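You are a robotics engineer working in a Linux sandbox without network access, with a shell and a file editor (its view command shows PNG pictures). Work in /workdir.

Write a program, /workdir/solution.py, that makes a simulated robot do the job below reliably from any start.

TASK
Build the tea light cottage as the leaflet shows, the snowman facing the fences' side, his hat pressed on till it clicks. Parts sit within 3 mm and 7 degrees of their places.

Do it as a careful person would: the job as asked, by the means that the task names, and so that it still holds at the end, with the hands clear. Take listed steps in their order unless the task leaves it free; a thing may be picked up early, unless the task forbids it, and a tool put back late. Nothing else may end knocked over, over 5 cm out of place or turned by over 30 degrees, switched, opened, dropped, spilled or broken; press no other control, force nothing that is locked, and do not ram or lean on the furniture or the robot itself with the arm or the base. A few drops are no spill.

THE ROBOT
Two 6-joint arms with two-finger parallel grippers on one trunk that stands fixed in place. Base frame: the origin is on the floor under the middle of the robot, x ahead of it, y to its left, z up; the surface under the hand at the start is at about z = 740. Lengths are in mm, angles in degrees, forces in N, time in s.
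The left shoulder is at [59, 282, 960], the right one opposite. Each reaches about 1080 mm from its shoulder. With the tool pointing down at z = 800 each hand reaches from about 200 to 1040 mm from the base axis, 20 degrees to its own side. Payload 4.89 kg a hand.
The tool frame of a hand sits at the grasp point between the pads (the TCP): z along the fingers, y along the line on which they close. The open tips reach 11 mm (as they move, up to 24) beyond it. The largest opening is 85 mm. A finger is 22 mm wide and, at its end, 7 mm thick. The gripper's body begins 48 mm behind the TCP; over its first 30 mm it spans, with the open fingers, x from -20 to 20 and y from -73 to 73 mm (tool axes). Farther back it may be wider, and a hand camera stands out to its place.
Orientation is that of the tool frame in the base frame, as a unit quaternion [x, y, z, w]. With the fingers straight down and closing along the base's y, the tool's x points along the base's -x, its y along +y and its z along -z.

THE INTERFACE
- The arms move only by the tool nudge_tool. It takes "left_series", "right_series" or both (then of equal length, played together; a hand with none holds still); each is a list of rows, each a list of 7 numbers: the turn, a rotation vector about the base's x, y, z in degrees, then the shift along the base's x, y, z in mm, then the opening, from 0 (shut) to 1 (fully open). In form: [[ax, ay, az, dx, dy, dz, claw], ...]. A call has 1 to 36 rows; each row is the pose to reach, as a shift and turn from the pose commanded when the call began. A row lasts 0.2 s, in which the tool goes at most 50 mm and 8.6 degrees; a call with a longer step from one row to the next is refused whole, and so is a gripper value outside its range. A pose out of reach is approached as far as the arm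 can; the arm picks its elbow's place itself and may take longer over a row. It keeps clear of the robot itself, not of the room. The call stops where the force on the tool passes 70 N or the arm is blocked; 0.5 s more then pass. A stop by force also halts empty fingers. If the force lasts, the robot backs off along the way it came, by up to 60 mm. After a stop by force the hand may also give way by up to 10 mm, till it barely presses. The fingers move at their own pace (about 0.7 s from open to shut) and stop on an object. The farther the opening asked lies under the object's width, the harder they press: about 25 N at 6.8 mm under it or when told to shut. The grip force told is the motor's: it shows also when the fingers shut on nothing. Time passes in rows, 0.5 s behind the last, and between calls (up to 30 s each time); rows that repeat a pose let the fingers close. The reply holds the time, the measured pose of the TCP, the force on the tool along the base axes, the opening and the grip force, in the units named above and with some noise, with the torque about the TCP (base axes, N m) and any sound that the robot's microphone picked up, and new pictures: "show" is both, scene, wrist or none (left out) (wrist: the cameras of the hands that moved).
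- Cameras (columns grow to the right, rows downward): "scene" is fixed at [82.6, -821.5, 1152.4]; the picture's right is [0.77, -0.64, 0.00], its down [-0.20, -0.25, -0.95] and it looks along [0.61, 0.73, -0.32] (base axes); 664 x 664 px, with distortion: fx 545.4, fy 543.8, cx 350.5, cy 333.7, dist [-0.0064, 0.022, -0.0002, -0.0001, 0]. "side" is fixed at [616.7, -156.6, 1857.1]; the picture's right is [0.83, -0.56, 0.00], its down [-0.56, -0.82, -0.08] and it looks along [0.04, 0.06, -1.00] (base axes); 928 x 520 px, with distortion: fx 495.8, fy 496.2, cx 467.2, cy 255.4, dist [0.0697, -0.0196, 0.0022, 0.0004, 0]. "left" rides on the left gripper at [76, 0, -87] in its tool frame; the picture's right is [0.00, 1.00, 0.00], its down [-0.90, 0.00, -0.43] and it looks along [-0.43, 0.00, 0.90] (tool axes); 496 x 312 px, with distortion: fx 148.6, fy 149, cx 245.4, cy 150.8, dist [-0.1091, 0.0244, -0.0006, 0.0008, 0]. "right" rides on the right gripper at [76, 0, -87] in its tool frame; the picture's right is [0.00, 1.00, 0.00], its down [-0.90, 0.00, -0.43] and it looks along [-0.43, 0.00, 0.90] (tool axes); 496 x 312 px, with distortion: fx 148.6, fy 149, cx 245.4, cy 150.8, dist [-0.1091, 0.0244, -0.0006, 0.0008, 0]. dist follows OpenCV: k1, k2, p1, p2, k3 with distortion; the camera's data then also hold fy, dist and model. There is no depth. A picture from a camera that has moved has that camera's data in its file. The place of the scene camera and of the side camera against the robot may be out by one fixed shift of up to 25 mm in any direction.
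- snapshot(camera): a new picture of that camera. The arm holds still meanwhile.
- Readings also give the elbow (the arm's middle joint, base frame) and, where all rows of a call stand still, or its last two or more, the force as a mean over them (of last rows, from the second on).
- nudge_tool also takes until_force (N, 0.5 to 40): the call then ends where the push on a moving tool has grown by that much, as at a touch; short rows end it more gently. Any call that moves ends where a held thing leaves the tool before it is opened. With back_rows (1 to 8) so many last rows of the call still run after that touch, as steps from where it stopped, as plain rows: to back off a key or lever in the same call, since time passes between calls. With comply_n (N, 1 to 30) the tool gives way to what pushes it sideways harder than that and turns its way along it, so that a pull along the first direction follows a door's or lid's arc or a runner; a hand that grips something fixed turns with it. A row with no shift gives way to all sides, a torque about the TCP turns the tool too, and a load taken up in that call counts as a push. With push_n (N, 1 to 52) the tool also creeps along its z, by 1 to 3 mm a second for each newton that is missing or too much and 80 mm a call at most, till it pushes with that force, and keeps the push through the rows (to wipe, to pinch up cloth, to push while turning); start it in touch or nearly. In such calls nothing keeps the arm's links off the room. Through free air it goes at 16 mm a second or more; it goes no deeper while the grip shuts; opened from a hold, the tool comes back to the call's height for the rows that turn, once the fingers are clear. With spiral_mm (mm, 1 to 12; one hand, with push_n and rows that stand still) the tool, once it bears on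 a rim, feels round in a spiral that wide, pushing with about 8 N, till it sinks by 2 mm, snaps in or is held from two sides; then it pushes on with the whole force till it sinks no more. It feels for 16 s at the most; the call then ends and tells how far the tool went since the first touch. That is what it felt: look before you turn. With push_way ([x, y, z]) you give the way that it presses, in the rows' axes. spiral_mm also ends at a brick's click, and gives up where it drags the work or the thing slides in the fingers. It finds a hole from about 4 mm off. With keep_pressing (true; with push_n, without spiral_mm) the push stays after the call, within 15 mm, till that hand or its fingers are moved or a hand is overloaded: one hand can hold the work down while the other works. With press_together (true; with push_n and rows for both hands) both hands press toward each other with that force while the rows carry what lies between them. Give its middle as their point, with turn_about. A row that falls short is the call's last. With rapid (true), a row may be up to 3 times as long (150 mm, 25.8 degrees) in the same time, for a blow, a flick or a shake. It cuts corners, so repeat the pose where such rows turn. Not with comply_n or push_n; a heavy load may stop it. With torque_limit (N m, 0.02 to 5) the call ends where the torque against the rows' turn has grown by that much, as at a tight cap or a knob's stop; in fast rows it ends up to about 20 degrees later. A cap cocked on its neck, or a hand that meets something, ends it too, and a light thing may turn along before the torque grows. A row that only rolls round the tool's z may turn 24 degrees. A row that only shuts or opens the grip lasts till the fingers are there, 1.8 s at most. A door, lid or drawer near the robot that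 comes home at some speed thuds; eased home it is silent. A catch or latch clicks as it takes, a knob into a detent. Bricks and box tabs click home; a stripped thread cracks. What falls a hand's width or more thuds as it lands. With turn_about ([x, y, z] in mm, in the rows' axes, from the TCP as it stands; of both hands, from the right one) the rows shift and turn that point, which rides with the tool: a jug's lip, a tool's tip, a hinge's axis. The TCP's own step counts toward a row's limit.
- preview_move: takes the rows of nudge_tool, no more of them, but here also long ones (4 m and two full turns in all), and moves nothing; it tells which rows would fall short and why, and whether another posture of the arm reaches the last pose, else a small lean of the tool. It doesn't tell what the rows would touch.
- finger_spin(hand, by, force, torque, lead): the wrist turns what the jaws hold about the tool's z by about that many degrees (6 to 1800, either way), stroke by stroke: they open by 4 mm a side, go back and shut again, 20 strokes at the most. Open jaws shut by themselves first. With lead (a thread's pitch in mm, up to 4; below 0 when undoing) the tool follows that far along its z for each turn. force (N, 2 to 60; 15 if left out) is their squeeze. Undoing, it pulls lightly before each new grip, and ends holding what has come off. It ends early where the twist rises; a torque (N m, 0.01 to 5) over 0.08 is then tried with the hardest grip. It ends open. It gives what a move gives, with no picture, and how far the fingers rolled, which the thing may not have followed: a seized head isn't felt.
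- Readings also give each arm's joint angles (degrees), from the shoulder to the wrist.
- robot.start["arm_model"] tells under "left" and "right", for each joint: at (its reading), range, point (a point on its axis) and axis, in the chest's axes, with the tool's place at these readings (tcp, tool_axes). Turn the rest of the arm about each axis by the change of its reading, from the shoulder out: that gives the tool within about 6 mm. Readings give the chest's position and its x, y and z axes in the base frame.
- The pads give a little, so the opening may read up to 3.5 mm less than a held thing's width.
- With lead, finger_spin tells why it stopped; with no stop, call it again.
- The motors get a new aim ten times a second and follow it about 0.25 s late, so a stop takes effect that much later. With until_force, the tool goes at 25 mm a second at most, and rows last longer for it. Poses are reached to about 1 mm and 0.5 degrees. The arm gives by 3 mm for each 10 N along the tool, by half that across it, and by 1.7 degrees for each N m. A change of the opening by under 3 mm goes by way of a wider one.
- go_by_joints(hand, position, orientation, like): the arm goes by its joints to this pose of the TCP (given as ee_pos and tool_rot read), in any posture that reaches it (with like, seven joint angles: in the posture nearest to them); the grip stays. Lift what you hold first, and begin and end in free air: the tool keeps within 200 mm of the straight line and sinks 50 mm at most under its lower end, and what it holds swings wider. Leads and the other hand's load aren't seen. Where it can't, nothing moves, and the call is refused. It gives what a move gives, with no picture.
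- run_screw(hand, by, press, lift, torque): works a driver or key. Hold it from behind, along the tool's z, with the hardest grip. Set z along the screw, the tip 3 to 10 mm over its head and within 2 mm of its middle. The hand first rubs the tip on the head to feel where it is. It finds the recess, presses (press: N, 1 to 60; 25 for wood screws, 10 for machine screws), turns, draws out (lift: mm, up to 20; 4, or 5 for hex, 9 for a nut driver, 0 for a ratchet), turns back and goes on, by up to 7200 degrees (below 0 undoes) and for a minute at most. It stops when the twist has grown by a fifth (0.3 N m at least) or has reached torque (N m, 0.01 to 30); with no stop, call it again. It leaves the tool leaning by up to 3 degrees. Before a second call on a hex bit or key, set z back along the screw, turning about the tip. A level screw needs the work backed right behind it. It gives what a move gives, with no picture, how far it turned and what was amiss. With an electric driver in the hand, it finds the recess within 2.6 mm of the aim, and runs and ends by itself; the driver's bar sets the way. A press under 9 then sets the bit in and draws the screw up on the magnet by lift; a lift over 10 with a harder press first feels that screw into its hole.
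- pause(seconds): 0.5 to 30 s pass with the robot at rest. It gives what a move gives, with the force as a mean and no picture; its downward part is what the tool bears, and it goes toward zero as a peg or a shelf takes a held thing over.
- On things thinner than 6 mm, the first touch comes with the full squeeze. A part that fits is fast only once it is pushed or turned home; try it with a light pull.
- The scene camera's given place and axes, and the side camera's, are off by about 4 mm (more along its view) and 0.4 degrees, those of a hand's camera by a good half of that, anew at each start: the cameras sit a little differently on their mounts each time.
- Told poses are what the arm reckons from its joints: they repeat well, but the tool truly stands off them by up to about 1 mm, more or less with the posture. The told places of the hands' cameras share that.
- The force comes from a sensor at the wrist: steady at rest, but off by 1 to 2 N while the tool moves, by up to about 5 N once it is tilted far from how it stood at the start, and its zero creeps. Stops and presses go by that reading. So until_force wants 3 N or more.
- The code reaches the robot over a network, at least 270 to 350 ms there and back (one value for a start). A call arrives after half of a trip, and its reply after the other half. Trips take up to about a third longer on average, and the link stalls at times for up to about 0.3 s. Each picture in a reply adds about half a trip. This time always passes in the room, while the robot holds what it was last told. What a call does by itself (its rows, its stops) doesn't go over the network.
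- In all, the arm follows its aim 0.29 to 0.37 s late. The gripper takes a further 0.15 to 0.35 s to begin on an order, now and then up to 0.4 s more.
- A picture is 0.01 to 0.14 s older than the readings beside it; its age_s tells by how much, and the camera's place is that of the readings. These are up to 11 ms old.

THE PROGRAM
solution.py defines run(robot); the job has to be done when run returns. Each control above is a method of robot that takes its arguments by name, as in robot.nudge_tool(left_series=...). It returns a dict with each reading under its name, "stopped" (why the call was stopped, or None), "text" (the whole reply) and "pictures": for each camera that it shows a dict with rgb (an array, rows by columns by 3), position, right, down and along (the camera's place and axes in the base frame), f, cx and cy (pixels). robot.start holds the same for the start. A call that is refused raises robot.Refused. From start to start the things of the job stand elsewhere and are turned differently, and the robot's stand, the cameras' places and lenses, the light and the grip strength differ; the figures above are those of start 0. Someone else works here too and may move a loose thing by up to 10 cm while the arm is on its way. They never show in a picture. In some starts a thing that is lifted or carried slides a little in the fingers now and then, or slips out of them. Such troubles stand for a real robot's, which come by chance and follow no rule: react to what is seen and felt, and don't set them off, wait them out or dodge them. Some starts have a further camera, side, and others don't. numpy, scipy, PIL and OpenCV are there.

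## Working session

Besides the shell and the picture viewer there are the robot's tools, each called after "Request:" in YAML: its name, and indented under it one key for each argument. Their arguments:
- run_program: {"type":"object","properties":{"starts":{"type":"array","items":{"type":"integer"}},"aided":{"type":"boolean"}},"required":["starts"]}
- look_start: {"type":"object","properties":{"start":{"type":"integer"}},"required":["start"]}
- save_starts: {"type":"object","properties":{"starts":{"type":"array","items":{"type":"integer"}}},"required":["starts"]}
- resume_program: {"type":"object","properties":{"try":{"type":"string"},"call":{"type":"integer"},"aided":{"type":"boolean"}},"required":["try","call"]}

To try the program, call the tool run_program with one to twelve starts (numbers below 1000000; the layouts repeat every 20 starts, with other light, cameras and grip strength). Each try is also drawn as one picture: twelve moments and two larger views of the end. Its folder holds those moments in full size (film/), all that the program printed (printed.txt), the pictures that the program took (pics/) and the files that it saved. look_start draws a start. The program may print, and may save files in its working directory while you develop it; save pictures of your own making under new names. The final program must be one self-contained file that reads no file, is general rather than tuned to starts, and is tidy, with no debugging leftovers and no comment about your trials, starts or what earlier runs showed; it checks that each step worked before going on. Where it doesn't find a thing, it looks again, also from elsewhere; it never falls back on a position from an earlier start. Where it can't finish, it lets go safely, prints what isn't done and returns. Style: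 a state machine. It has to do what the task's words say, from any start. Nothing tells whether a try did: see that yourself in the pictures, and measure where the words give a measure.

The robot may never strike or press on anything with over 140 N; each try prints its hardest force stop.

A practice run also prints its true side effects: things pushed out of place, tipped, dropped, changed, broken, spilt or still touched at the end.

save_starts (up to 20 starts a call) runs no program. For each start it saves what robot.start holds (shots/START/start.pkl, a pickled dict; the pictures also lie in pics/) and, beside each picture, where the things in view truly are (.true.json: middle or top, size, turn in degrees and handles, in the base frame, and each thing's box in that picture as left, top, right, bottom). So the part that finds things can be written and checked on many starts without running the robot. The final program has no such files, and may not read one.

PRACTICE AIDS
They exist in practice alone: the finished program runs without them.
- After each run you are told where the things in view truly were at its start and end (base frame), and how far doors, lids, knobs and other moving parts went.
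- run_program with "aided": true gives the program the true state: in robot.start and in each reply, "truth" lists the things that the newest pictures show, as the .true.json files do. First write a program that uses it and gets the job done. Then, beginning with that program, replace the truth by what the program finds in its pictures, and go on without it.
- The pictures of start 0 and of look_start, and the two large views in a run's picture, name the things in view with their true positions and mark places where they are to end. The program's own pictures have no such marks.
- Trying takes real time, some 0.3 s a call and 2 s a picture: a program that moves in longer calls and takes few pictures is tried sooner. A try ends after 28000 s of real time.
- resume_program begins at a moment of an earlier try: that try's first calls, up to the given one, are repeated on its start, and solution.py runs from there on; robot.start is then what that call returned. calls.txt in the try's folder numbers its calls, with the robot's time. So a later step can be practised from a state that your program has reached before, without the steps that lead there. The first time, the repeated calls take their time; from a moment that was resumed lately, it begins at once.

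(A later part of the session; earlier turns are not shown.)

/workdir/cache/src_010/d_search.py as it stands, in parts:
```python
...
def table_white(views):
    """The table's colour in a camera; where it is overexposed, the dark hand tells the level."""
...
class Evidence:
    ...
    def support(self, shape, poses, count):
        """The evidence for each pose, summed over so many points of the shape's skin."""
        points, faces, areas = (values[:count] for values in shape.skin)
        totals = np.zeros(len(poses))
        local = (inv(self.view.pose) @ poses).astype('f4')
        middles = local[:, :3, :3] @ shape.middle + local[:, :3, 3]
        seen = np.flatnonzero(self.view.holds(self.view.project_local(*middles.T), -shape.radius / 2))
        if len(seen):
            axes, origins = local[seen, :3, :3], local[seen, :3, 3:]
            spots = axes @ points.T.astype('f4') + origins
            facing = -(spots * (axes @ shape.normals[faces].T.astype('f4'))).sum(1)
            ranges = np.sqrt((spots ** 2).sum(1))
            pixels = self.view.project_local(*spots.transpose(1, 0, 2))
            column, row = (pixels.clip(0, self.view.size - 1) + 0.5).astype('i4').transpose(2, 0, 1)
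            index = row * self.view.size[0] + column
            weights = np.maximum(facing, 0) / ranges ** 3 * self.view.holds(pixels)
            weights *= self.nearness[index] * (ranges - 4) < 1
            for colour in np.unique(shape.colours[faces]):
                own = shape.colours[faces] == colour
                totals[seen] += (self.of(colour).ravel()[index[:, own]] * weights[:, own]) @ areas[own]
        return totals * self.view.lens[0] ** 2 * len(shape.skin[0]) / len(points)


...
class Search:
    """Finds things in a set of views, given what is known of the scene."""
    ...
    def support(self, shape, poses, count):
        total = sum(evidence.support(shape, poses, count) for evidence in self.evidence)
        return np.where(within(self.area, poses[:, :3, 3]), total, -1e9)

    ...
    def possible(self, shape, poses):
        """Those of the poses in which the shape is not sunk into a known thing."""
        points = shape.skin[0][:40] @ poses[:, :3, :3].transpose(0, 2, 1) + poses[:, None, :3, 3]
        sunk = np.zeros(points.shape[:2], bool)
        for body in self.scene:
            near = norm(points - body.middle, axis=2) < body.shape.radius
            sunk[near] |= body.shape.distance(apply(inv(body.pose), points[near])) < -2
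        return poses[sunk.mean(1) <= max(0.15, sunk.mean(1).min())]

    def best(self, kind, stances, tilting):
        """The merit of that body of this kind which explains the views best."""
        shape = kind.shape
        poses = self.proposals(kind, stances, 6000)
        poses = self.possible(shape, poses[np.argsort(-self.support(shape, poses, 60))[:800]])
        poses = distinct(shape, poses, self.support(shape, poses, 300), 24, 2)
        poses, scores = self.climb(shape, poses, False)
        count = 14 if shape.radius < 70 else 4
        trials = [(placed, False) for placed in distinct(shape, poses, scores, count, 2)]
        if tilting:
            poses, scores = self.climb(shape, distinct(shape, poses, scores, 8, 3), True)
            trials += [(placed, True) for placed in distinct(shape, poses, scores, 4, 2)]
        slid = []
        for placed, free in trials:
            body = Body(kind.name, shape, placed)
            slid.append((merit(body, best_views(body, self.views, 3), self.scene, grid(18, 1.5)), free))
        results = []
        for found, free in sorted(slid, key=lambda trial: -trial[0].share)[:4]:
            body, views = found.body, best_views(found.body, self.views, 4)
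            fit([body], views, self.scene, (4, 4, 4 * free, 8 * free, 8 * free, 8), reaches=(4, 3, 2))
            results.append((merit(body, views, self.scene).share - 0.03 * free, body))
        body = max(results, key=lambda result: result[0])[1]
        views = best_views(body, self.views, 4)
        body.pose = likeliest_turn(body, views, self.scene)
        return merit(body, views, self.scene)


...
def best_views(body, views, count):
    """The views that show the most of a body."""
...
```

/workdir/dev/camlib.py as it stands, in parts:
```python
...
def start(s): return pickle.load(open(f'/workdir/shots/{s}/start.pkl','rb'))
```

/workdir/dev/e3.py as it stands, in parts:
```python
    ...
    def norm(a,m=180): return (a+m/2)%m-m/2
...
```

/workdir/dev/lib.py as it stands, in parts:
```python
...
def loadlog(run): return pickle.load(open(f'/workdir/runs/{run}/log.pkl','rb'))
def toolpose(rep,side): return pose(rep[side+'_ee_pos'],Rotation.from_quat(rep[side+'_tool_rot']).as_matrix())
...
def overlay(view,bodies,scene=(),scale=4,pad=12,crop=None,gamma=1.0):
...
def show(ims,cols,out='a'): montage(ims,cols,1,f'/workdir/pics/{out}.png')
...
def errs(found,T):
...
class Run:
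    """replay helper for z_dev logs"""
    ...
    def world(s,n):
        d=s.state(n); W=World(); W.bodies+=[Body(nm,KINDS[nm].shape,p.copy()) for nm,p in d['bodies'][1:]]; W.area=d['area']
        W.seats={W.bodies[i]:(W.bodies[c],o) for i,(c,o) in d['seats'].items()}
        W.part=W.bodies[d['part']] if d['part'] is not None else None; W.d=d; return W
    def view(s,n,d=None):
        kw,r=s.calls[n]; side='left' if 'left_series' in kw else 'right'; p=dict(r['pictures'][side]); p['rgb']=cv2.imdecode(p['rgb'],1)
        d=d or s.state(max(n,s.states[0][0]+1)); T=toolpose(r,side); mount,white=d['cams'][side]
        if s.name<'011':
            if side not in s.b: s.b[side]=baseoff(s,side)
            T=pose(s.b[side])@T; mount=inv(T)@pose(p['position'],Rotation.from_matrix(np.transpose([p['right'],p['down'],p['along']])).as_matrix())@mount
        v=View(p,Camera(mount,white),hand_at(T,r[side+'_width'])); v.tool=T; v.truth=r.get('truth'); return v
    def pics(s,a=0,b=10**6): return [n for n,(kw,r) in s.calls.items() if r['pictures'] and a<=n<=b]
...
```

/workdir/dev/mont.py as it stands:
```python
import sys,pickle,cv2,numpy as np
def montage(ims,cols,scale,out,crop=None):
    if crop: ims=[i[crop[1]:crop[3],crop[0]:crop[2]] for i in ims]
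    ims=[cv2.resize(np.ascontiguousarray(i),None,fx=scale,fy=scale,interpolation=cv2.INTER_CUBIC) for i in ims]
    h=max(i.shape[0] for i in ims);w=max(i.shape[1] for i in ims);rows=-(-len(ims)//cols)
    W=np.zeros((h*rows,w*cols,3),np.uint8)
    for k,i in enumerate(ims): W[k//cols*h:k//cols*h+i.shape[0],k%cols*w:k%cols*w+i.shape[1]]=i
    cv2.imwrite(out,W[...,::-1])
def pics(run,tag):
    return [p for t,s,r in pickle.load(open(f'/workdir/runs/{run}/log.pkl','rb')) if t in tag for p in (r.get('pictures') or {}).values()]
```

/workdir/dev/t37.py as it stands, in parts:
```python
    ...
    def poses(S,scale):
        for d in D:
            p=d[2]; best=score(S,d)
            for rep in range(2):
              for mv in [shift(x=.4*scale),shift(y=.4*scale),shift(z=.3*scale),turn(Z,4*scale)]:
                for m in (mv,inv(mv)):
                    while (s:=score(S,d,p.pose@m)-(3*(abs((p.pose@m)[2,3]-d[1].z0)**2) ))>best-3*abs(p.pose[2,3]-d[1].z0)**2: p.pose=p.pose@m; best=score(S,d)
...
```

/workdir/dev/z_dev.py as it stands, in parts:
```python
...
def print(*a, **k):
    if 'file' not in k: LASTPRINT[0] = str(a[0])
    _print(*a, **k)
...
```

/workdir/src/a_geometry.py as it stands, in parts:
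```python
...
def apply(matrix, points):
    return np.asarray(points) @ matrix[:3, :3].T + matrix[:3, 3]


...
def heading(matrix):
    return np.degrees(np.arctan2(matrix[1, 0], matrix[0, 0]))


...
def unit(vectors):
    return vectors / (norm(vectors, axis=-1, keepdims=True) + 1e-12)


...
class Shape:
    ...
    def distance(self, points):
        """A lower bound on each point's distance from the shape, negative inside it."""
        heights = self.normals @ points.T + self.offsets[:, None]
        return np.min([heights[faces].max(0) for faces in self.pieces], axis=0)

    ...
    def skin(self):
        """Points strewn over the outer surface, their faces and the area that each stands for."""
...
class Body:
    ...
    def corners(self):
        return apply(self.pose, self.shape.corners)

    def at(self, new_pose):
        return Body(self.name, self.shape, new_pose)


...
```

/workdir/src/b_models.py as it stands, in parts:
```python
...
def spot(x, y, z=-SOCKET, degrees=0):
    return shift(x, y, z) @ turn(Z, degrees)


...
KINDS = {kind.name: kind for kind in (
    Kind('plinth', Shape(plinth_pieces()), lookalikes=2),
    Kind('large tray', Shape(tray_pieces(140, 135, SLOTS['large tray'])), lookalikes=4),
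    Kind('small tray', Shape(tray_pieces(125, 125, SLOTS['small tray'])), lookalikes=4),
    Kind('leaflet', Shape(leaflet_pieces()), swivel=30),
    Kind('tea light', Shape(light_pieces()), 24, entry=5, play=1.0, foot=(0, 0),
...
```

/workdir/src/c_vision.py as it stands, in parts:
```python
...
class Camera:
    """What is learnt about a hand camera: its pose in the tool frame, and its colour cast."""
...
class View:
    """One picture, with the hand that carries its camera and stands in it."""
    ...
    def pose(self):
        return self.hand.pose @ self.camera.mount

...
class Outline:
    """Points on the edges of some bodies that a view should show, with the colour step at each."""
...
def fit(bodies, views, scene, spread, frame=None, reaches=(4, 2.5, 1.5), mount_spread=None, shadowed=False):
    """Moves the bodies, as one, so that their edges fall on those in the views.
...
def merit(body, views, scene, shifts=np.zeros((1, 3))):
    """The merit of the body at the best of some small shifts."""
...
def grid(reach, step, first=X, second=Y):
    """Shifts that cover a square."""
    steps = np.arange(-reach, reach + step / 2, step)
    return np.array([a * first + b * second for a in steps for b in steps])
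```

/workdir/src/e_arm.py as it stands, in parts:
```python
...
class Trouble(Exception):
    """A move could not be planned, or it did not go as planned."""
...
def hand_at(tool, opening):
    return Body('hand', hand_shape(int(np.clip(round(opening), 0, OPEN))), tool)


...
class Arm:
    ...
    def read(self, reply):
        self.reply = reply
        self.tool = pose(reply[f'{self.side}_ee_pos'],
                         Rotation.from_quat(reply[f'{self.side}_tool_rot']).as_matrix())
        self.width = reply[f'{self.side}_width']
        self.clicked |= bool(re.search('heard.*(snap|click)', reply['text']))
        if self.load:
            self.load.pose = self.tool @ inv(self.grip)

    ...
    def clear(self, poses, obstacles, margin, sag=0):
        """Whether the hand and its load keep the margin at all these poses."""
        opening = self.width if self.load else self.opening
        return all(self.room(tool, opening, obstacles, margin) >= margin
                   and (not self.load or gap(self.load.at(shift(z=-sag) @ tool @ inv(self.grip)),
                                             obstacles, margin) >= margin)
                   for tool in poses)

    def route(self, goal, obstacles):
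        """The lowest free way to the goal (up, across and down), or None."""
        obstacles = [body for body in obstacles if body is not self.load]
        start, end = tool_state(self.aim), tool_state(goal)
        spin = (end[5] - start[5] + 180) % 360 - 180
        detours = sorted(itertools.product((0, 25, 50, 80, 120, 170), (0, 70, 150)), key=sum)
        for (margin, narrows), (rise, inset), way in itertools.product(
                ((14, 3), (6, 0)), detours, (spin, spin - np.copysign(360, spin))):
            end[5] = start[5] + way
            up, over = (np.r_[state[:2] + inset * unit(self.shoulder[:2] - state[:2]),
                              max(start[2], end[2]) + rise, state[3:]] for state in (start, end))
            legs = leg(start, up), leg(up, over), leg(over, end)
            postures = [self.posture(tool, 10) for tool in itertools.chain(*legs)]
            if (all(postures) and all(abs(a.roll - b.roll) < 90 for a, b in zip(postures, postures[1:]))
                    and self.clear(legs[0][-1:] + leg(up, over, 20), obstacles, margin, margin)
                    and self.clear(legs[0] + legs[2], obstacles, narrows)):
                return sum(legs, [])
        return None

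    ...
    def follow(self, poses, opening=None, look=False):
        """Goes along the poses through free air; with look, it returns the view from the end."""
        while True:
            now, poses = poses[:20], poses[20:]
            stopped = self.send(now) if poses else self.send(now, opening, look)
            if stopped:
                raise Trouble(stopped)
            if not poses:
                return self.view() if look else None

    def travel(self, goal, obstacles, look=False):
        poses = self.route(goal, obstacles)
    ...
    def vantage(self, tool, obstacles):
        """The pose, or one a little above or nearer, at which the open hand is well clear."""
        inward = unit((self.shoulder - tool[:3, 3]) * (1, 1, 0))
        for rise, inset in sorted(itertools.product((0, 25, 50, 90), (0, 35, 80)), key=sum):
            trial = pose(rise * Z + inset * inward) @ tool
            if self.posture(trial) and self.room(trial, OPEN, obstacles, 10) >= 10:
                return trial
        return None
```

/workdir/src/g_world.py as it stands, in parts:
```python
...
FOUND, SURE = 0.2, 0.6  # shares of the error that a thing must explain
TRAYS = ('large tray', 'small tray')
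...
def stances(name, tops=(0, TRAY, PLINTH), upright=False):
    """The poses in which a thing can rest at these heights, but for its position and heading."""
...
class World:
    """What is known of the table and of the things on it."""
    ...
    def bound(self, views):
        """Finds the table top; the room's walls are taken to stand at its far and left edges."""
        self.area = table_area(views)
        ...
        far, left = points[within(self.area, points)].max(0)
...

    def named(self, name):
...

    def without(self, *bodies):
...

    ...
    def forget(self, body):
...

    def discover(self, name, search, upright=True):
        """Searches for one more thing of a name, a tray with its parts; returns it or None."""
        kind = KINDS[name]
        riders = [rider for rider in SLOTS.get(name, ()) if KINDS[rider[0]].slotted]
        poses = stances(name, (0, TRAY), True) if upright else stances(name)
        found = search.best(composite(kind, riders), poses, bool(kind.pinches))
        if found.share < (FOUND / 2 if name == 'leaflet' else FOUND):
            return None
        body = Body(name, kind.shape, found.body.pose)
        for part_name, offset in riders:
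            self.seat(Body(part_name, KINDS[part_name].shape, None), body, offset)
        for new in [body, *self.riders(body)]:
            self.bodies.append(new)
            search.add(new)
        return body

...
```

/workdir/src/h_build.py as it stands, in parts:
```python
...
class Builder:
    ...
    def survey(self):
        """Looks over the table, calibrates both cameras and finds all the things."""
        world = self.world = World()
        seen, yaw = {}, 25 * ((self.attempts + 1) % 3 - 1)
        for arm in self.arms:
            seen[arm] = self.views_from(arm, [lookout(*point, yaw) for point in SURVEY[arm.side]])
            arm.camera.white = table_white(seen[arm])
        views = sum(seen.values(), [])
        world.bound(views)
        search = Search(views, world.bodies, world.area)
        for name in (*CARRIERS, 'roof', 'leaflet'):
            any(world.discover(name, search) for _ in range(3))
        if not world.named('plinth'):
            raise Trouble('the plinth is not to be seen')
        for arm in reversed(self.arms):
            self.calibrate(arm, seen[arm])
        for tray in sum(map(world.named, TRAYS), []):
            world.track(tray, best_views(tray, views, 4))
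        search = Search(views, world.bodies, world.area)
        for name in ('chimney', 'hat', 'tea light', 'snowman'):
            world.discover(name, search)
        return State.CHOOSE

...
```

View /workdir/pics/a.png

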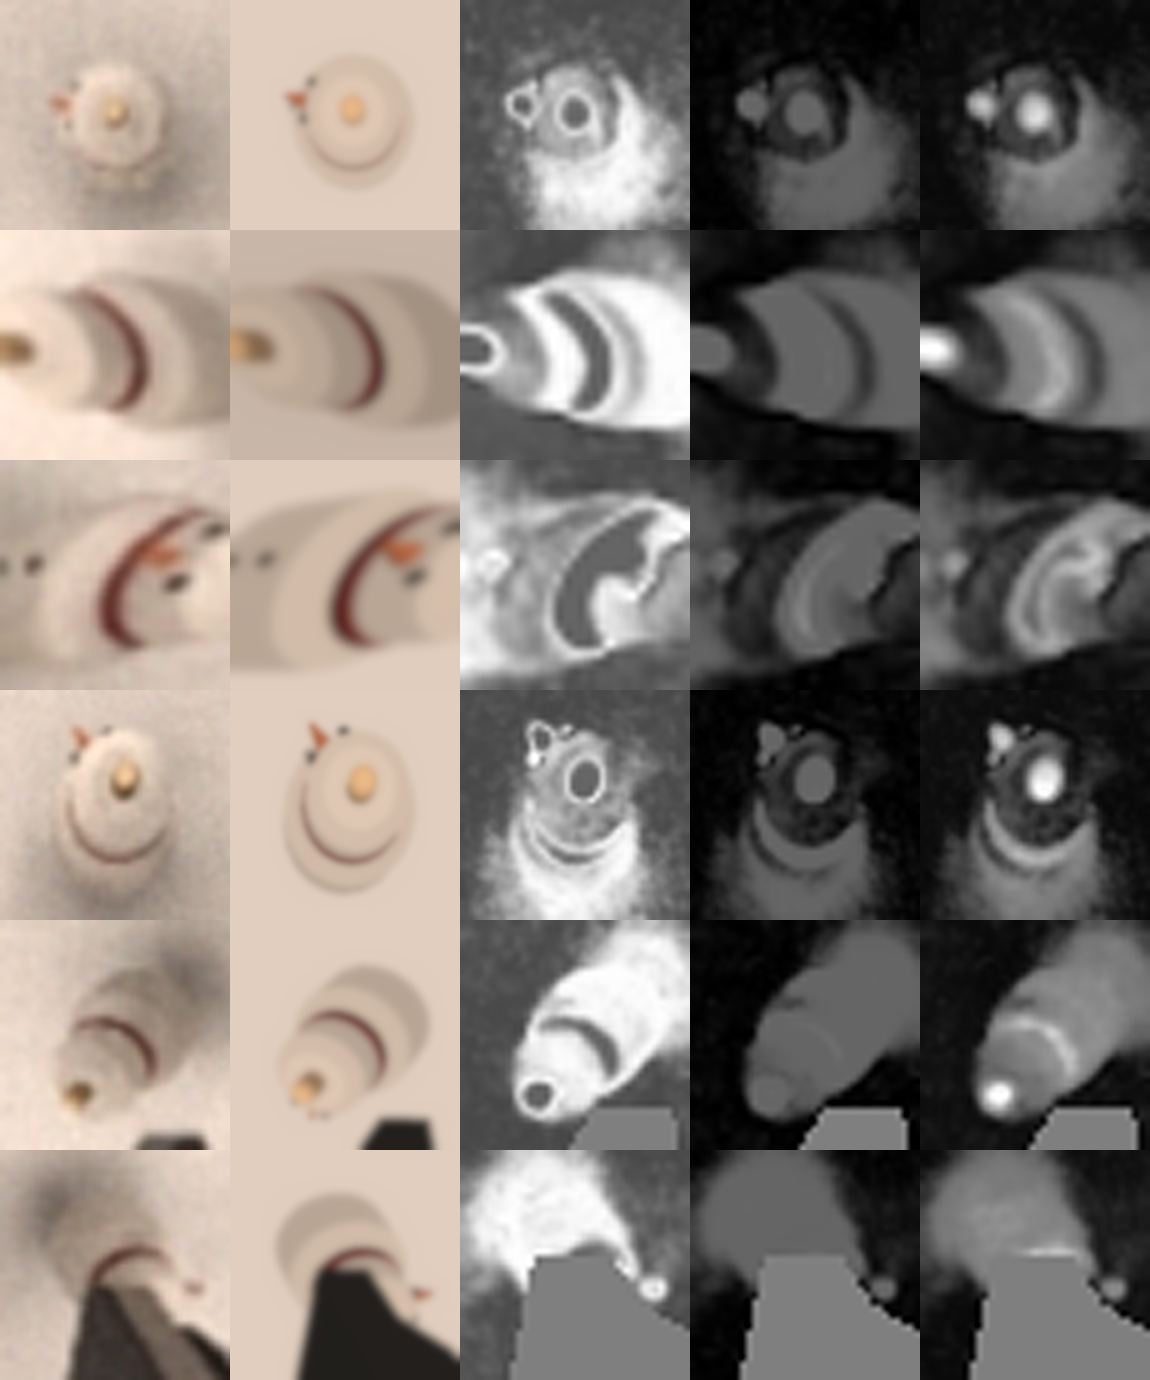

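View /workdir/pics/b.png

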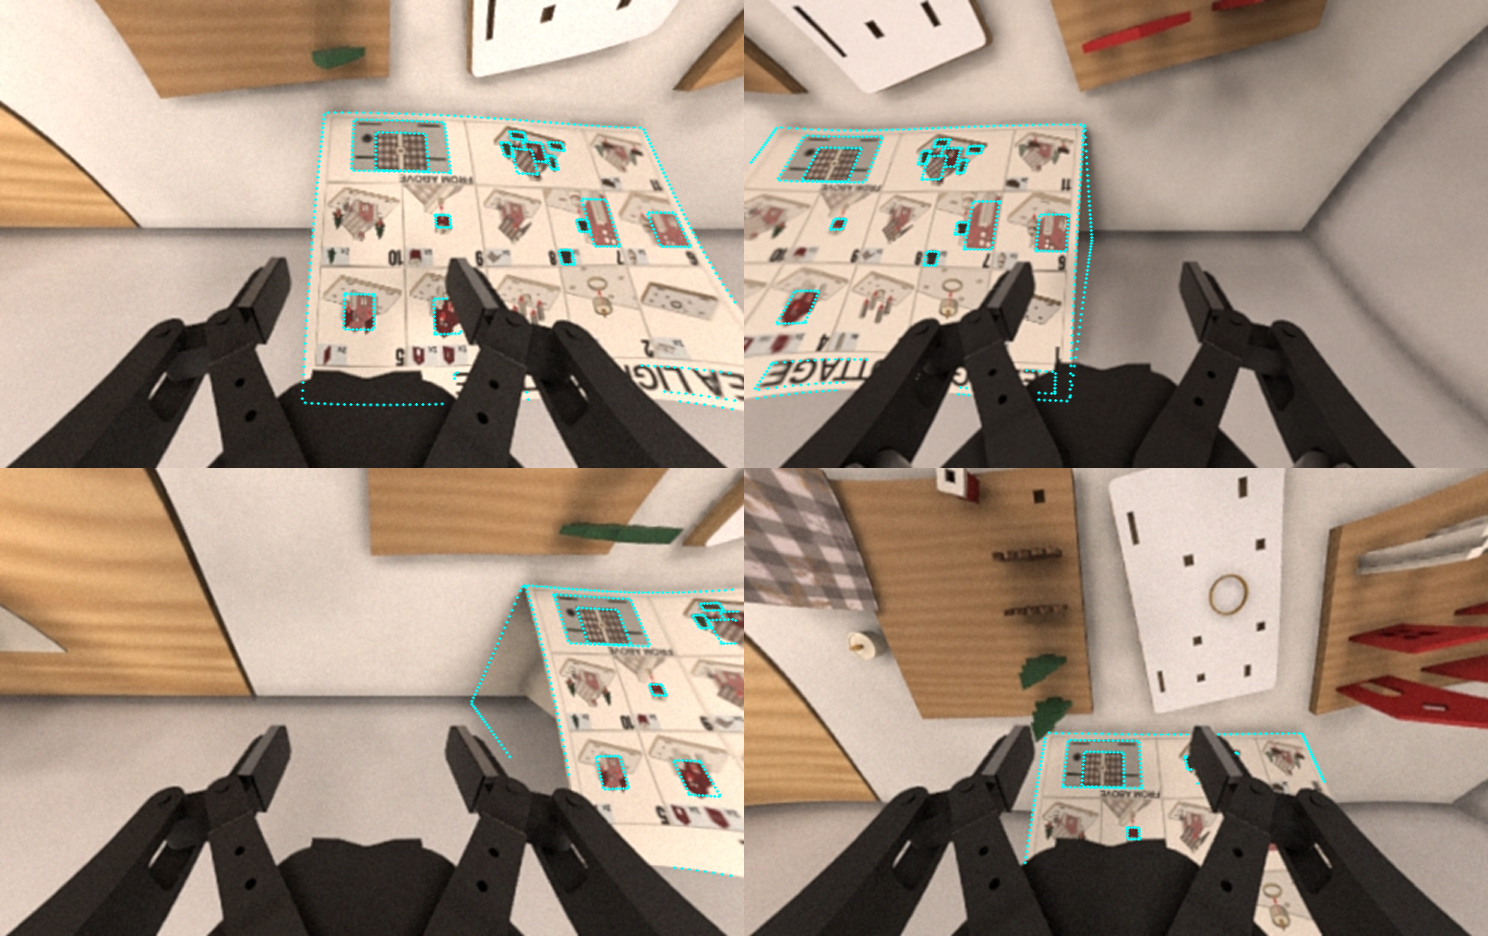

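```bash
cd /workdir && cp -r src cache/src_011 && python3 - <<'E'
def sub(p,a,b,n=1):
    s=open(p).read(); assert s.count(a)>=1,(p,a); open(p,'w').write(s.replace(a,b) if n==0 else s.replace(a,b,n))
# search: a thing rests on something
sub('src/d_search.py','''        """Those of the poses in which the shape is not sunk into a known thing."""
        points = shape.skin[0][:40] @ poses[:, :3, :3].transpose(0, 2, 1) + poses[:, None, :3, 3]
        sunk = np.zeros(points.shape[:2], bool)
        for body in self.scene:
            near = norm(points - body.middle, axis=2) < body.shape.radius
            sunk[near] |= body.shape.distance(apply(inv(body.pose), points[near])) < -2
        return poses[sunk.mean(1) <= max(0.15, sunk.mean(1).min())]
''','''        """Those of the poses in which the shape neither floats nor is sunk into a known thing."""
        points = np.r_[[shape.middle], shape.skin[0][:40]] @ poses[:, :3, :3].transpose(0, 2, 1)
        points[:, 0, 2] = (poses[:, 2, :3] @ shape.corners.T).min(1) - 5
        points += poses[:, None, :3, 3]
        inside = np.zeros(points.shape[:2], bool)
        for body in self.scene:
            near = norm(points - body.middle, axis=2) < body.shape.radius
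            inside[near] |= body.shape.distance(apply(inv(body.pose), points[near])) < -2
        faults = inside[:, 1:].mean(1) + ~inside[:, 0]
        return poses[faults <= max(0.15, faults.min())]
''')
sub('src/d_search.py','''        poses = self.possible(shape, poses[np.argsort(-self.support(shape, poses, 60))[:800]])
''','''        poses = self.possible(shape, poses[np.argsort(-self.support(shape, poses, 60))[:1500]])[:600]
''')
sub('src/d_search.py','''[:count]



def likeliest_turn''','''[:count]


def likeliest_turn''')
sub('src/g_world.py',"if found.share < (FOUND / 2 if name == 'leaflet' else FOUND):","if found.share < FOUND and name != 'leaflet':")
sub('src/h_build.py','''        search = Search(views, world.bodies, world.area)
        for name in ('chimney', 'hat', 'tea light', 'snowman'):
''','''        world.forget(world.named('leaflet')[0])
        search = Search(views, world.bodies, world.area)
        for name in ('leaflet', 'chimney', 'hat', 'tea light', 'snowman'):
''')
# route: draw in only what is far out
sub('src/e_arm.py','''            up, over = (np.r_[state[:2] + inset * unit(self.shoulder[:2] - state[:2]),
                              max(start[2], end[2]) + rise, state[3:]] for state in (start, end))
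''','''            up, over = (np.r_[self.drawn_in(state[:3], inset)[:2], max(start[2], end[2]) + rise, state[3:]]
                        for state in (start, end))
''')
sub('src/e_arm.py','''    def route(self, goal, obstacles):
''','''    def drawn_in(self, point, inset):
        """The point, moved level toward the shoulder, but not too near it."""
        way = (self.shoulder - point) * (1, 1, 0)
        return point + np.clip(norm(way) - 330, 0, inset) * unit(way)

    def route(self, goal, obstacles):
''')
sub('src/e_arm.py','''        inward = unit((self.shoulder - tool[:3, 3]) * (1, 1, 0))
''','')
sub('src/e_arm.py','''            trial = pose(rise * Z + inset * inward) @ tool
''','''            trial = pose(self.drawn_in(tool[:3, 3], inset) + rise * Z, tool[:3, :3])
''')
# aim filter
sub('src/e_arm.py','''            if stopped:
                raise Trouble(stopped)
            if not poses:
''','''            if stopped:
                raise Trouble(stopped)
            if now:  # the joints stick at random round the commanded pose, so the readings are averaged
                self.aim = pose((self.tool - self.aim)[:3, 3] / 4) @ self.aim
            if not poses:
''')
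sub('src/e_arm.py','''        self.width = reply[f'{self.side}_width']
''','''        self.width, self.force = reply[f'{self.side}_width'], reply[f'{self.side}_contact_force']
''')
E
cat > dev/t50.py <<'E'
"""offline survey on all logged surveys"""
from lib import *
def old_views(s):
    L=loadlog(f'007_start{s}'); last={}; out={'survey':{'left':[],'right':[]},'calib':{'left':[],'right':[]}}; cams={}
    for t,sd,r in L:
        last.update(r); last['pictures']=r.get('pictures'); r=last
        if t in out:
            for n,p in (r.get('pictures') or {}).items():
                if n in('left','right') and n==sd:
                    T=toolpose(r,sd)
                    cams.setdefault(sd,Camera(inv(T)@pose(p['position'],Rotation.from_matrix(np.transpose([p['right'],p['down'],p['along']])).as_matrix())))
                    out[t][sd].append(View(p,cams[sd],hand_at(T,r[sd+'_width'])))
    return out,cams,L[0][2]['truth']
def new_views(name):
    R=Run(name); n1=R.states[0][0]; out={'survey':{'left':[],'right':[]},'calib':{'left':[],'right':[]}}; cams={}
    for k,n in enumerate(R.pics(1,n1)):
        kw,r=R.calls[n]; sd='left' if 'left_series' in kw else 'right'; p=dict(r['pictures'][sd]); p['rgb']=cv2.imdecode(p['rgb'],1); T=toolpose(r,sd)
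        cams.setdefault(sd,Camera(inv(T)@pose(p['position'],Rotation.from_matrix(np.transpose([p['right'],p['down'],p['along']])).as_matrix())))
        out['survey' if k<10 else 'calib'][sd].append(View(p,cams[sd],hand_at(T,r[sd+'_width'])))
    return out,cams,R.start.get('truth') or []
class A: pass
class Off(Builder):
    def __init__(s,views,cams):
        s.arms=[]; s.v=views; s.n={'left':0,'right':0}; s.attempts=0
        for sd in('right','left'): a=A(); a.side=sd; a.camera=cams[sd]; s.arms.append(a)
    def views_from(s,arm,poses):
        s.n[arm.side]+=1; return s.v['survey' if s.n[arm.side]==1 else 'calib'][arm.side]
_b=Search.best; OUTS=[]
def best(S,kind,*a):
    r=_b(S,kind,*a); OUTS.append(f"{kind.name[:7]} {r.share:.2f}"+(f" {r.body.pose[:3,3].round().astype(int)}" if kind.name in('snowman','leaflet') else '')); return r
Search.best=best
if __name__=='__main__':
  for name in sys.argv[1:]:
    V,C,T=old_views(int(name[9:])) if name.startswith('007') else new_views(name)
    OUTS.clear(); B=Off(V,C); B.survey(); print(name,'|'.join(OUTS[2:]),errs(B.world.bodies[1:],T),flush=True)
E
cd dev; export OMP_NUM_THREADS=1 OPENBLAS_NUM_THREADS=1
python3 t50.py 011_start7 007_start{0,1,2,3,4,5} 010_start{6,7,8} > /tmp/a.txt 2>&1 & python3 t50.py 011_start2 007_start{6,8,9,14,17,19} 010_start{0,1,4} > /tmp/b.txt 2>&1; wait; cat /tmp/a.txt /tmp/b.txt
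```

```text
011_start7 plinth 0.61|roof 0.42|leaflet 0.12 [783 -40 740]|leaflet 0.20 [785 -44 740]|chimney 0.90|hat 0.91|tea lig 0.55|snowman 0.60 [ 379 -160  740] ['roof [-3.8 -0.5 -8.7] yaw11 lean10/7']
007_start0 plinth 0.51|roof 0.71|leaflet 0.13 [871 -91 740]|leaflet 0.23 [872 -88 740]|chimney 0.84|hat 0.87|tea lig 0.59|snowman 0.48 [ 524 -272  740] ['roof [ 3.7 -0.7 -3.5] yaw-0 lean7/7']
007_start1 plinth 0.62|roof 0.49|leaflet 0.24 [868   1 740]|leaflet 0.23 [868   0 740]|chimney 0.80|hat 0.84|tea lig 0.81|snowman 0.76 [586 -49 740] []
007_start2 plinth 0.60|roof 0.59|leaflet 0.19 [835 -26 740]|leaflet 0.21 [837 -23 740]|chimney 0.76|hat 0.89|tea lig 0.86|snowman 0.52 [ 453 -201  740] []
007_start3 plinth 0.74|roof 0.73|leaflet 0.19 [920 115 740]|leaflet 0.25 [924 117 740]|chimney 0.84|hat 0.71|tea lig 0.84|snowman 0.45 [ 771 -424  740] ['roof [-1.8 -0.1 -5.1] yaw1 lean0/0']
007_start4 plinth 0.67|roof 0.61|leaflet 0.19 [776 -29 740]|leaflet 0.24 [775 -26 740]|chimney 0.87|hat 0.90|tea lig 0.69|snowman 0.66 [390 -90 740] []
007_start5 plinth 0.69|roof 0.61|leaflet 0.24 [778  78 740]|leaflet 0.22 [781  80 740]|chimney 0.85|hat 0.78|tea lig 0.63|snowman 0.60 [ 370 -146  740] ['roof [-3.3 -2.3  1.2] yaw-1 lean7/7']
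010_start6 plinth 0.67|roof 0.72|leaflet 0.24 [824   3 740]|leaflet 0.26 [824   5 740]|chimney 0.91|hat 0.86|tea lig 0.50|snowman 0.57 [ 427 -239  740] []
010_start7 plinth 0.60|roof 0.54|leaflet 0.05 [ 285 -579  740]|leaflet 0.19 [784 -44 740]|chimney 0.90|hat 0.91|tea lig 0.56|snowman 0.59 [ 379 -160  740] ['roof [-5.3 -0.8  1. ] yaw-0 lean7/7']
010_start8 plinth 0.61|roof 0.73|leaflet 0.14 [821  -6 740]|leaflet 0.22 [824  -4 740]|chimney 0.91|hat 0.89|tea lig 0.49|snowman 0.34 [ 437 -443  740] []
011_start2 plinth 0.60|roof 0.57|leaflet 0.18 [835 -26 740]|leaflet 0.21 [837 -23 740]|chimney 0.76|hat 0.89|tea lig 0.87|snowman 0.51 [ 452 -201  740] []
007_start6 plinth 0.71|roof 0.72|leaflet 0.25 [824   3 740]|leaflet 0.25 [824   5 740]|chimney 0.91|hat 0.87|tea lig 0.51|snowman 0.56 [ 427 -239  740] []
007_start8 plinth 0.63|roof 0.73|leaflet 0.06 [822  -8 740]|leaflet 0.19 [825  -4 740]|chimney 0.91|hat 0.89|tea lig 0.53|snowman 0.33 [ 437 -442  740] []
007_start9 plinth 0.22|roof 0.65|leaflet 0.14 [780 -36 740]|leaflet 0.23 [776 -35 740]|chimney 0.86|hat 0.88|tea lig 0.58|snowman 0.73 [ 320 -251  741] []
007_start14 plinth 0.29|roof 0.61|leaflet 0.11 [779   8 740]|leaflet 0.16 [778   7 740]|chimney 0.00|hat 0.74|tea lig 0.57|snowman 0.49 [ 740 -167  740] ['roof [  1.1  -2.2 -20.6] yaw-1 lean26/10', ' chimney MISSING']
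007_start17 plinth 0.81|roof 0.58|leaflet 0.23 [754 121 740]|leaflet 0.24 [756 120 740]|chimney 0.87|hat 0.89|tea lig 0.62|snowman 0.51 [448  50 740] []
Traceback (most recent call last):
  File "/workdir/dev/t50.py", line 35, in <module>
    OUTS.clear(); B=Off(V,C); B.survey(); print(name,'|'.join(OUTS[2:]),errs(B.world.bodies[1:],T),flush=True)
                              ~~~~~~~~^^
  File "/workdir/src/h_build.py", line 234, in survey
    raise Trouble('the plinth is not to be seen')
lib.Trouble: the plinth is not to be seen
```

```bash
cd /workdir/dev; export OMP_NUM_THREADS=1 OPENBLAS_NUM_THREADS=1; cat > t51.py <<'E'
from t50 import *
ims=[]
for s in (19,9,14):
    V,C,T=old_views(s); OUTS.clear(); B=Off(V,C)
    w=B.world=World()
    for a in B.arms: a.camera.white=table_white(V['survey'][a.side])
    views=V['survey']['right']+V['survey']['left']; w.bound(views); S=Search(views,w.bodies,w.area)
    for n in TRAYS: w.discover(n,S)
    t=[t for t in T if 'plinth' in t['name']][0]; pl=Body('plinth',KINDS['plinth'].shape,spot(*t['centre'][:2],760,t['yaw']))
    for k in range(3):
        f=S.best(KINDS['plinth'],stances('plinth'),False); print(s,round(f.share,2),f.body.pose[:3,3],heading(f.body.pose),t['centre'],t['yaw'],[a.camera.white for a in B.arms])
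    bv=best_views(pl,views,4); print([round(merit(pl,[v],w.bodies,grid(8,1)).share,2) for v in bv])
    ims+=[overlay(v,[pl],w.bodies,scale=1,crop=(50,0,446,230)) for v in bv]
show(ims,4)
E
python3 t51.py
```

```text
19 0.06 [565.44  10.36 760.  ] 98.06652193432294 [567.0, 10.0, 752.0] 98.0 [array([212., 203., 194.]), array([198., 190., 178.])]
19 0.06 [565.44  10.34 760.  ] 98.08312650964237 [567.0, 10.0, 752.0] 98.0 [array([212., 203., 194.]), array([198., 190., 178.])]
19 0.06 [565.43  10.39 760.  ] 98.07883594819907 [567.0, 10.0, 752.0] 98.0 [array([212., 203., 194.]), array([198., 190., 178.])]
[np.float64(0.39), np.float64(0.56), np.float64(0.28), np.float64(0.42)]
9 0.22 [482.37 -40.08 760.  ] 153.51597680863773 [479.0, -40.0, 752.0] 154.0 [array([165., 162., 156.]), array([174., 172., 168.])]
9 0.22 [482.37 -40.08 760.  ] 153.516524925081 [479.0, -40.0, 752.0] 154.0 [array([165., 162., 156.]), array([174., 172., 168.])]
9 0.22 [482.37 -40.08 760.  ] 153.51826102073764 [479.0, -40.0, 752.0] 154.0 [array([165., 162., 156.]), array([174., 172., 168.])]
[np.float64(0.71), np.float64(0.75), np.float64(0.71), np.float64(0.67)]
14 0.29 [611.82 -23.56 760.  ] -86.52210392050644 [611.0, -26.0, 752.0] -87.0 [array([185., 179., 176.]), array([260., 260., 260.])]
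14 0.29 [611.82 -23.56 760.  ] -86.52208728817914 [611.0, -26.0, 752.0] -87.0 [array([185., 179., 176.]), array([260., 260., 260.])]
14 0.29 [611.82 -23.55 760.  ] -86.52244160525231 [611.0, -26.0, 752.0] -87.0 [array([185., 179., 176.]), array([260., 260., 260.])]
[np.float64(0.69), np.float64(0.4), np.float64(0.44), np.float64(-0.13)]
```

View /workdir/pics/a.png

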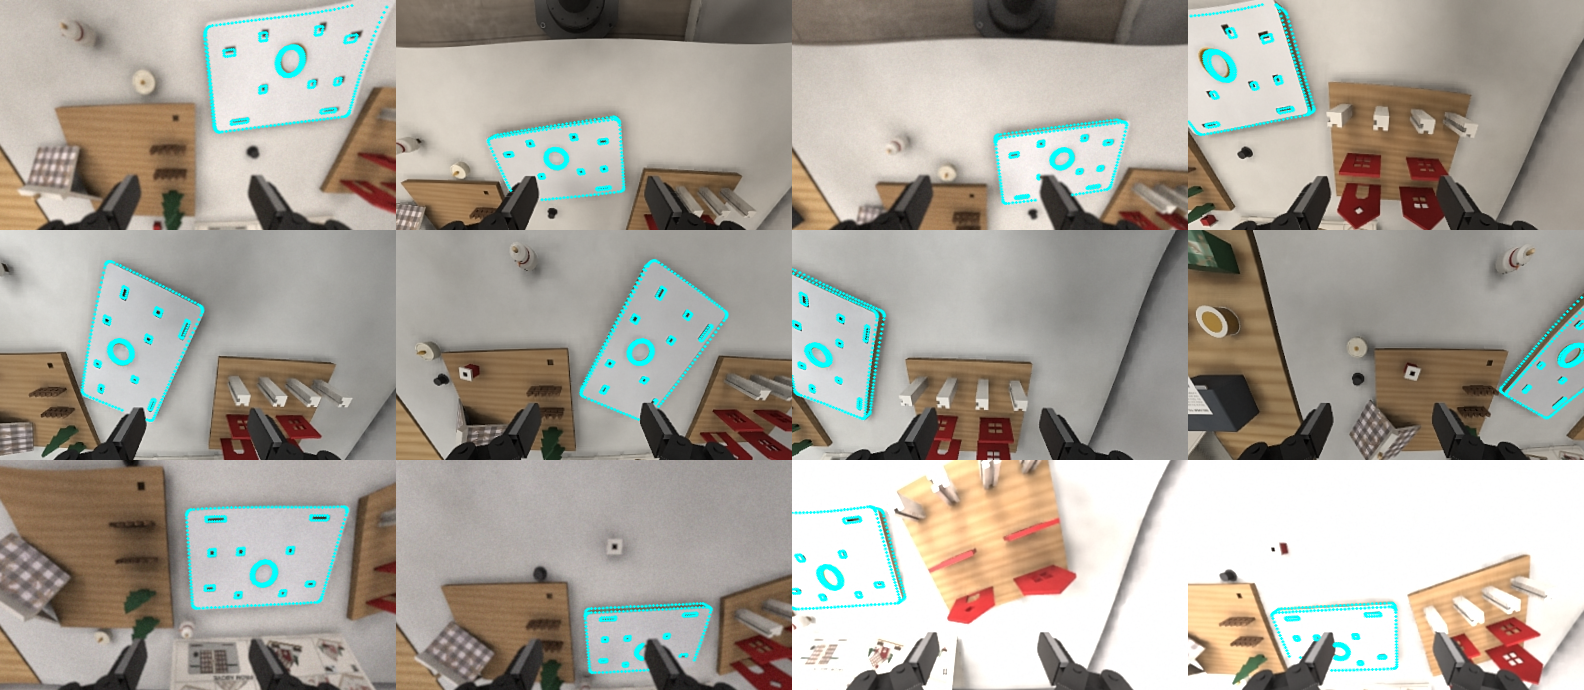

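```bash
cd /workdir/dev; export OMP_NUM_THREADS=1 OPENBLAS_NUM_THREADS=1; cat > t52.py <<'E'
from lib import *
import collections
for name in sys.argv[1:]:
    R=Run(name); print(name)
    for n,k,d in R.states:
        if k=='check' and R.calls[n][1]['pictures']:
            W=R.world(n+1); v=R.view(n); s=''
            for i in d['built']:
                p=W.bodies[i]; m=merit(p,[v],W.bodies,grid(1.5,1.5))
                if m.energy>2: s+=f' {p.name[:3]}{m.gain/m.energy:.1f}/{m.energy:.0f}'
            print(n,s)
E
python3 t52.py 011_start2 011_start7
```

```text
011_start2
37  tea0.9/26
55  tea1.2/20 pos0.7/19
71  tea1.3/19 pos0.6/13 pos0.7/19
92  tea1.0/16 pos1.4/10 pos1.0/19 pos0.4/15
116  tea1.5/19 pos1.4/22 pos1.7/11 pos1.1/13 pos1.0/19
134  tea1.3/11 pos1.3/14 pos2.1/11 pos2.6/7 pos1.1/22 win1.2/125
151  tea1.4/12 pos1.2/23 pos2.1/14 pos0.7/17 pos0.9/79 win0.9/930 doo1.3/133
168  tea1.4/16 pos0.8/65 pos1.0/24 pos0.2/30 pos0.8/52 win1.1/1209 doo0.9/851 sid1.0/153
185  tea1.2/15 pos0.2/34 pos0.7/50 pos0.8/45 pos0.4/35 win1.1/1131 doo0.8/766 sid0.8/628 sid1.2/131
207  pos0.4/12 pos0.9/581 pos0.2/40 pos-0.1/23 win0.7/980 doo0.9/199 sid1.1/32 sid0.9/448 sno1.1/38
226  tea1.0/5 pos0.3/29 pos0.9/206 pos0.8/10 pos0.5/49 win0.9/845 doo0.9/1070 sid0.9/457 sid0.6/249 sno0.8/7 hat0.9/42
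245  sno0.9/3 hat0.9/31 roo1.0/1345
263  sno0.9/3 hat0.9/28 roo1.0/842 chi1.0/56
281  pos0.9/23 pos1.1/16 sid0.3/206 roo1.0/1915 chi-0.8/235 fir0.6/52
297  pos0.9/23 pos1.1/19 sid0.5/205 sno1.0/14 hat0.8/45 roo1.0/1875 chi-0.7/241 fir0.7/53
314  pos0.9/35 pos0.4/58 doo0.6/920 roo1.0/10706 fir0.8/213 fen0.6/41
330  pos0.8/9 pos1.0/79 pos0.6/23 doo0.9/4 sid0.6/226 sno0.8/23 hat0.8/62 roo1.0/1130 chi0.9/142 fir0.9/247 fen0.7/12 fen0.6/39
011_start7
38  tea0.9/31
64  tea1.2/17 pos0.7/18
82  tea1.3/17 pos1.0/12 pos0.9/18
100  tea1.2/18 pos0.8/25 pos1.2/26 pos0.6/17
117  tea1.2/17 pos1.0/19 pos1.6/11 pos0.6/12 pos0.7/16
135  tea1.3/11 pos1.1/14 pos1.4/11 pos1.8/8 pos0.8/21 win1.0/124
152  tea1.3/11 pos0.8/25 pos1.6/13 pos0.8/13 pos0.8/77 win0.8/827 doo0.9/135
178  tea1.2/13 pos0.1/49 pos0.6/36 pos0.9/21 pos0.9/50 win0.6/926 doo0.4/1098 sid0.9/123
199  tea1.1/14 pos0.2/34 pos-0.2/57 pos0.9/60 pos0.9/30 win0.6/870 doo0.3/1138 sid0.4/565 sid0.9/127
261  pos0.2/625 pos0.4/63 pos1.2/23 win0.8/906 doo0.2/443 sid-0.2/288 sid0.7/547 sno1.0/38
```

```bash
cd /workdir/dev; export OMP_NUM_THREADS=1 OPENBLAS_NUM_THREADS=1; cat > t52.py <<'E'
from lib import *
import collections
for name in sys.argv[1:]:
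    R=Run(name); print(name)
    for n,k,d in R.states:
        if k=='check' and R.calls[n][1]['pictures'] and n>140:
            W=R.world(n+1); v=R.view(n); s=''
            for i in d['built']:
                p=W.bodies[i]; O=Outline([p],v,W.without(p)); amount=O.share@norm(O.step,axis=1).clip(0.2,0.4)**2
                q=fit([p.at(p.pose)],[v],W.without(p),(1,1,1,1,1,1),reaches=(2.5,1.5))
                if amount>0.3: s+=f' {p.name[:3]}{q:.2f}/{amount:.0f}'
            print(n,s)
E
python3 t52.py 011_start2 011_start7
```

```text
011_start2
151  tea0.93/9 pos0.99/6 pos0.93/6 pos0.83/7 pos0.86/10 win0.77/12 doo0.91/8
168  tea0.78/8 pos0.69/7 pos0.88/10 pos0.80/7 pos0.92/8 win0.88/15 doo0.72/14 sid0.89/7
185  tea0.89/8 pos0.68/9 pos0.70/7 pos0.94/8 pos0.93/6 win0.90/15 doo0.67/13 sid0.80/12 sid0.73/7
207  pos0.89/4 pos0.89/11 pos0.90/9 pos0.81/4 win0.57/12 doo0.79/5 sid0.80/1 sid0.75/10 sno0.66/29
226  tea0.80/3 pos0.80/8 pos0.65/11 pos0.75/8 pos0.88/7 win0.76/12 doo0.80/13 sid0.87/6 sid0.58/11 sno0.68/12 hat0.78/10
245  sno0.62/7 hat0.84/8 roo0.78/33
263  sno0.70/6 hat0.93/8 roo0.79/26 chi0.79/9
281  pos0.59/3 pos0.55/4 sid0.53/4 roo0.51/13 chi0.04/10 fir0.74/7
297  pos0.34/3 pos0.48/3 sid0.67/4 sno0.73/11 hat0.88/10 roo0.53/12 chi0.11/11 fir0.00/1 fir1.00/7
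314  pos0.28/4 pos0.62/4 doo0.47/10 roo0.61/16 fir0.85/11 fen0.95/13
330  pos0.53/5 pos0.56/4 pos0.66/4 doo0.36/2 sid0.66/4 sno0.65/15 hat0.86/11 roo0.48/10 chi1.00/1 fir0.97/14 fen0.99/8 fen0.95/12
011_start7
152  tea0.83/9 pos0.76/6 pos0.92/7 pos0.81/6 pos0.76/10 win0.77/11 doo0.89/23
178  tea0.86/7 pos0.43/8 pos0.27/8 pos0.94/8 pos0.92/7 win0.73/14 doo0.25/12 sid0.88/21
199  tea0.84/6 pos0.10/6 pos0.31/8 pos0.84/7 pos0.86/8 win0.69/13 doo0.33/12 sid0.26/12 sid0.87/21
261  pos0.22/12 pos0.85/8 pos0.66/4 win0.61/10 doo0.17/8 sid0.22/3 sid0.78/12 sno0.64/27
```

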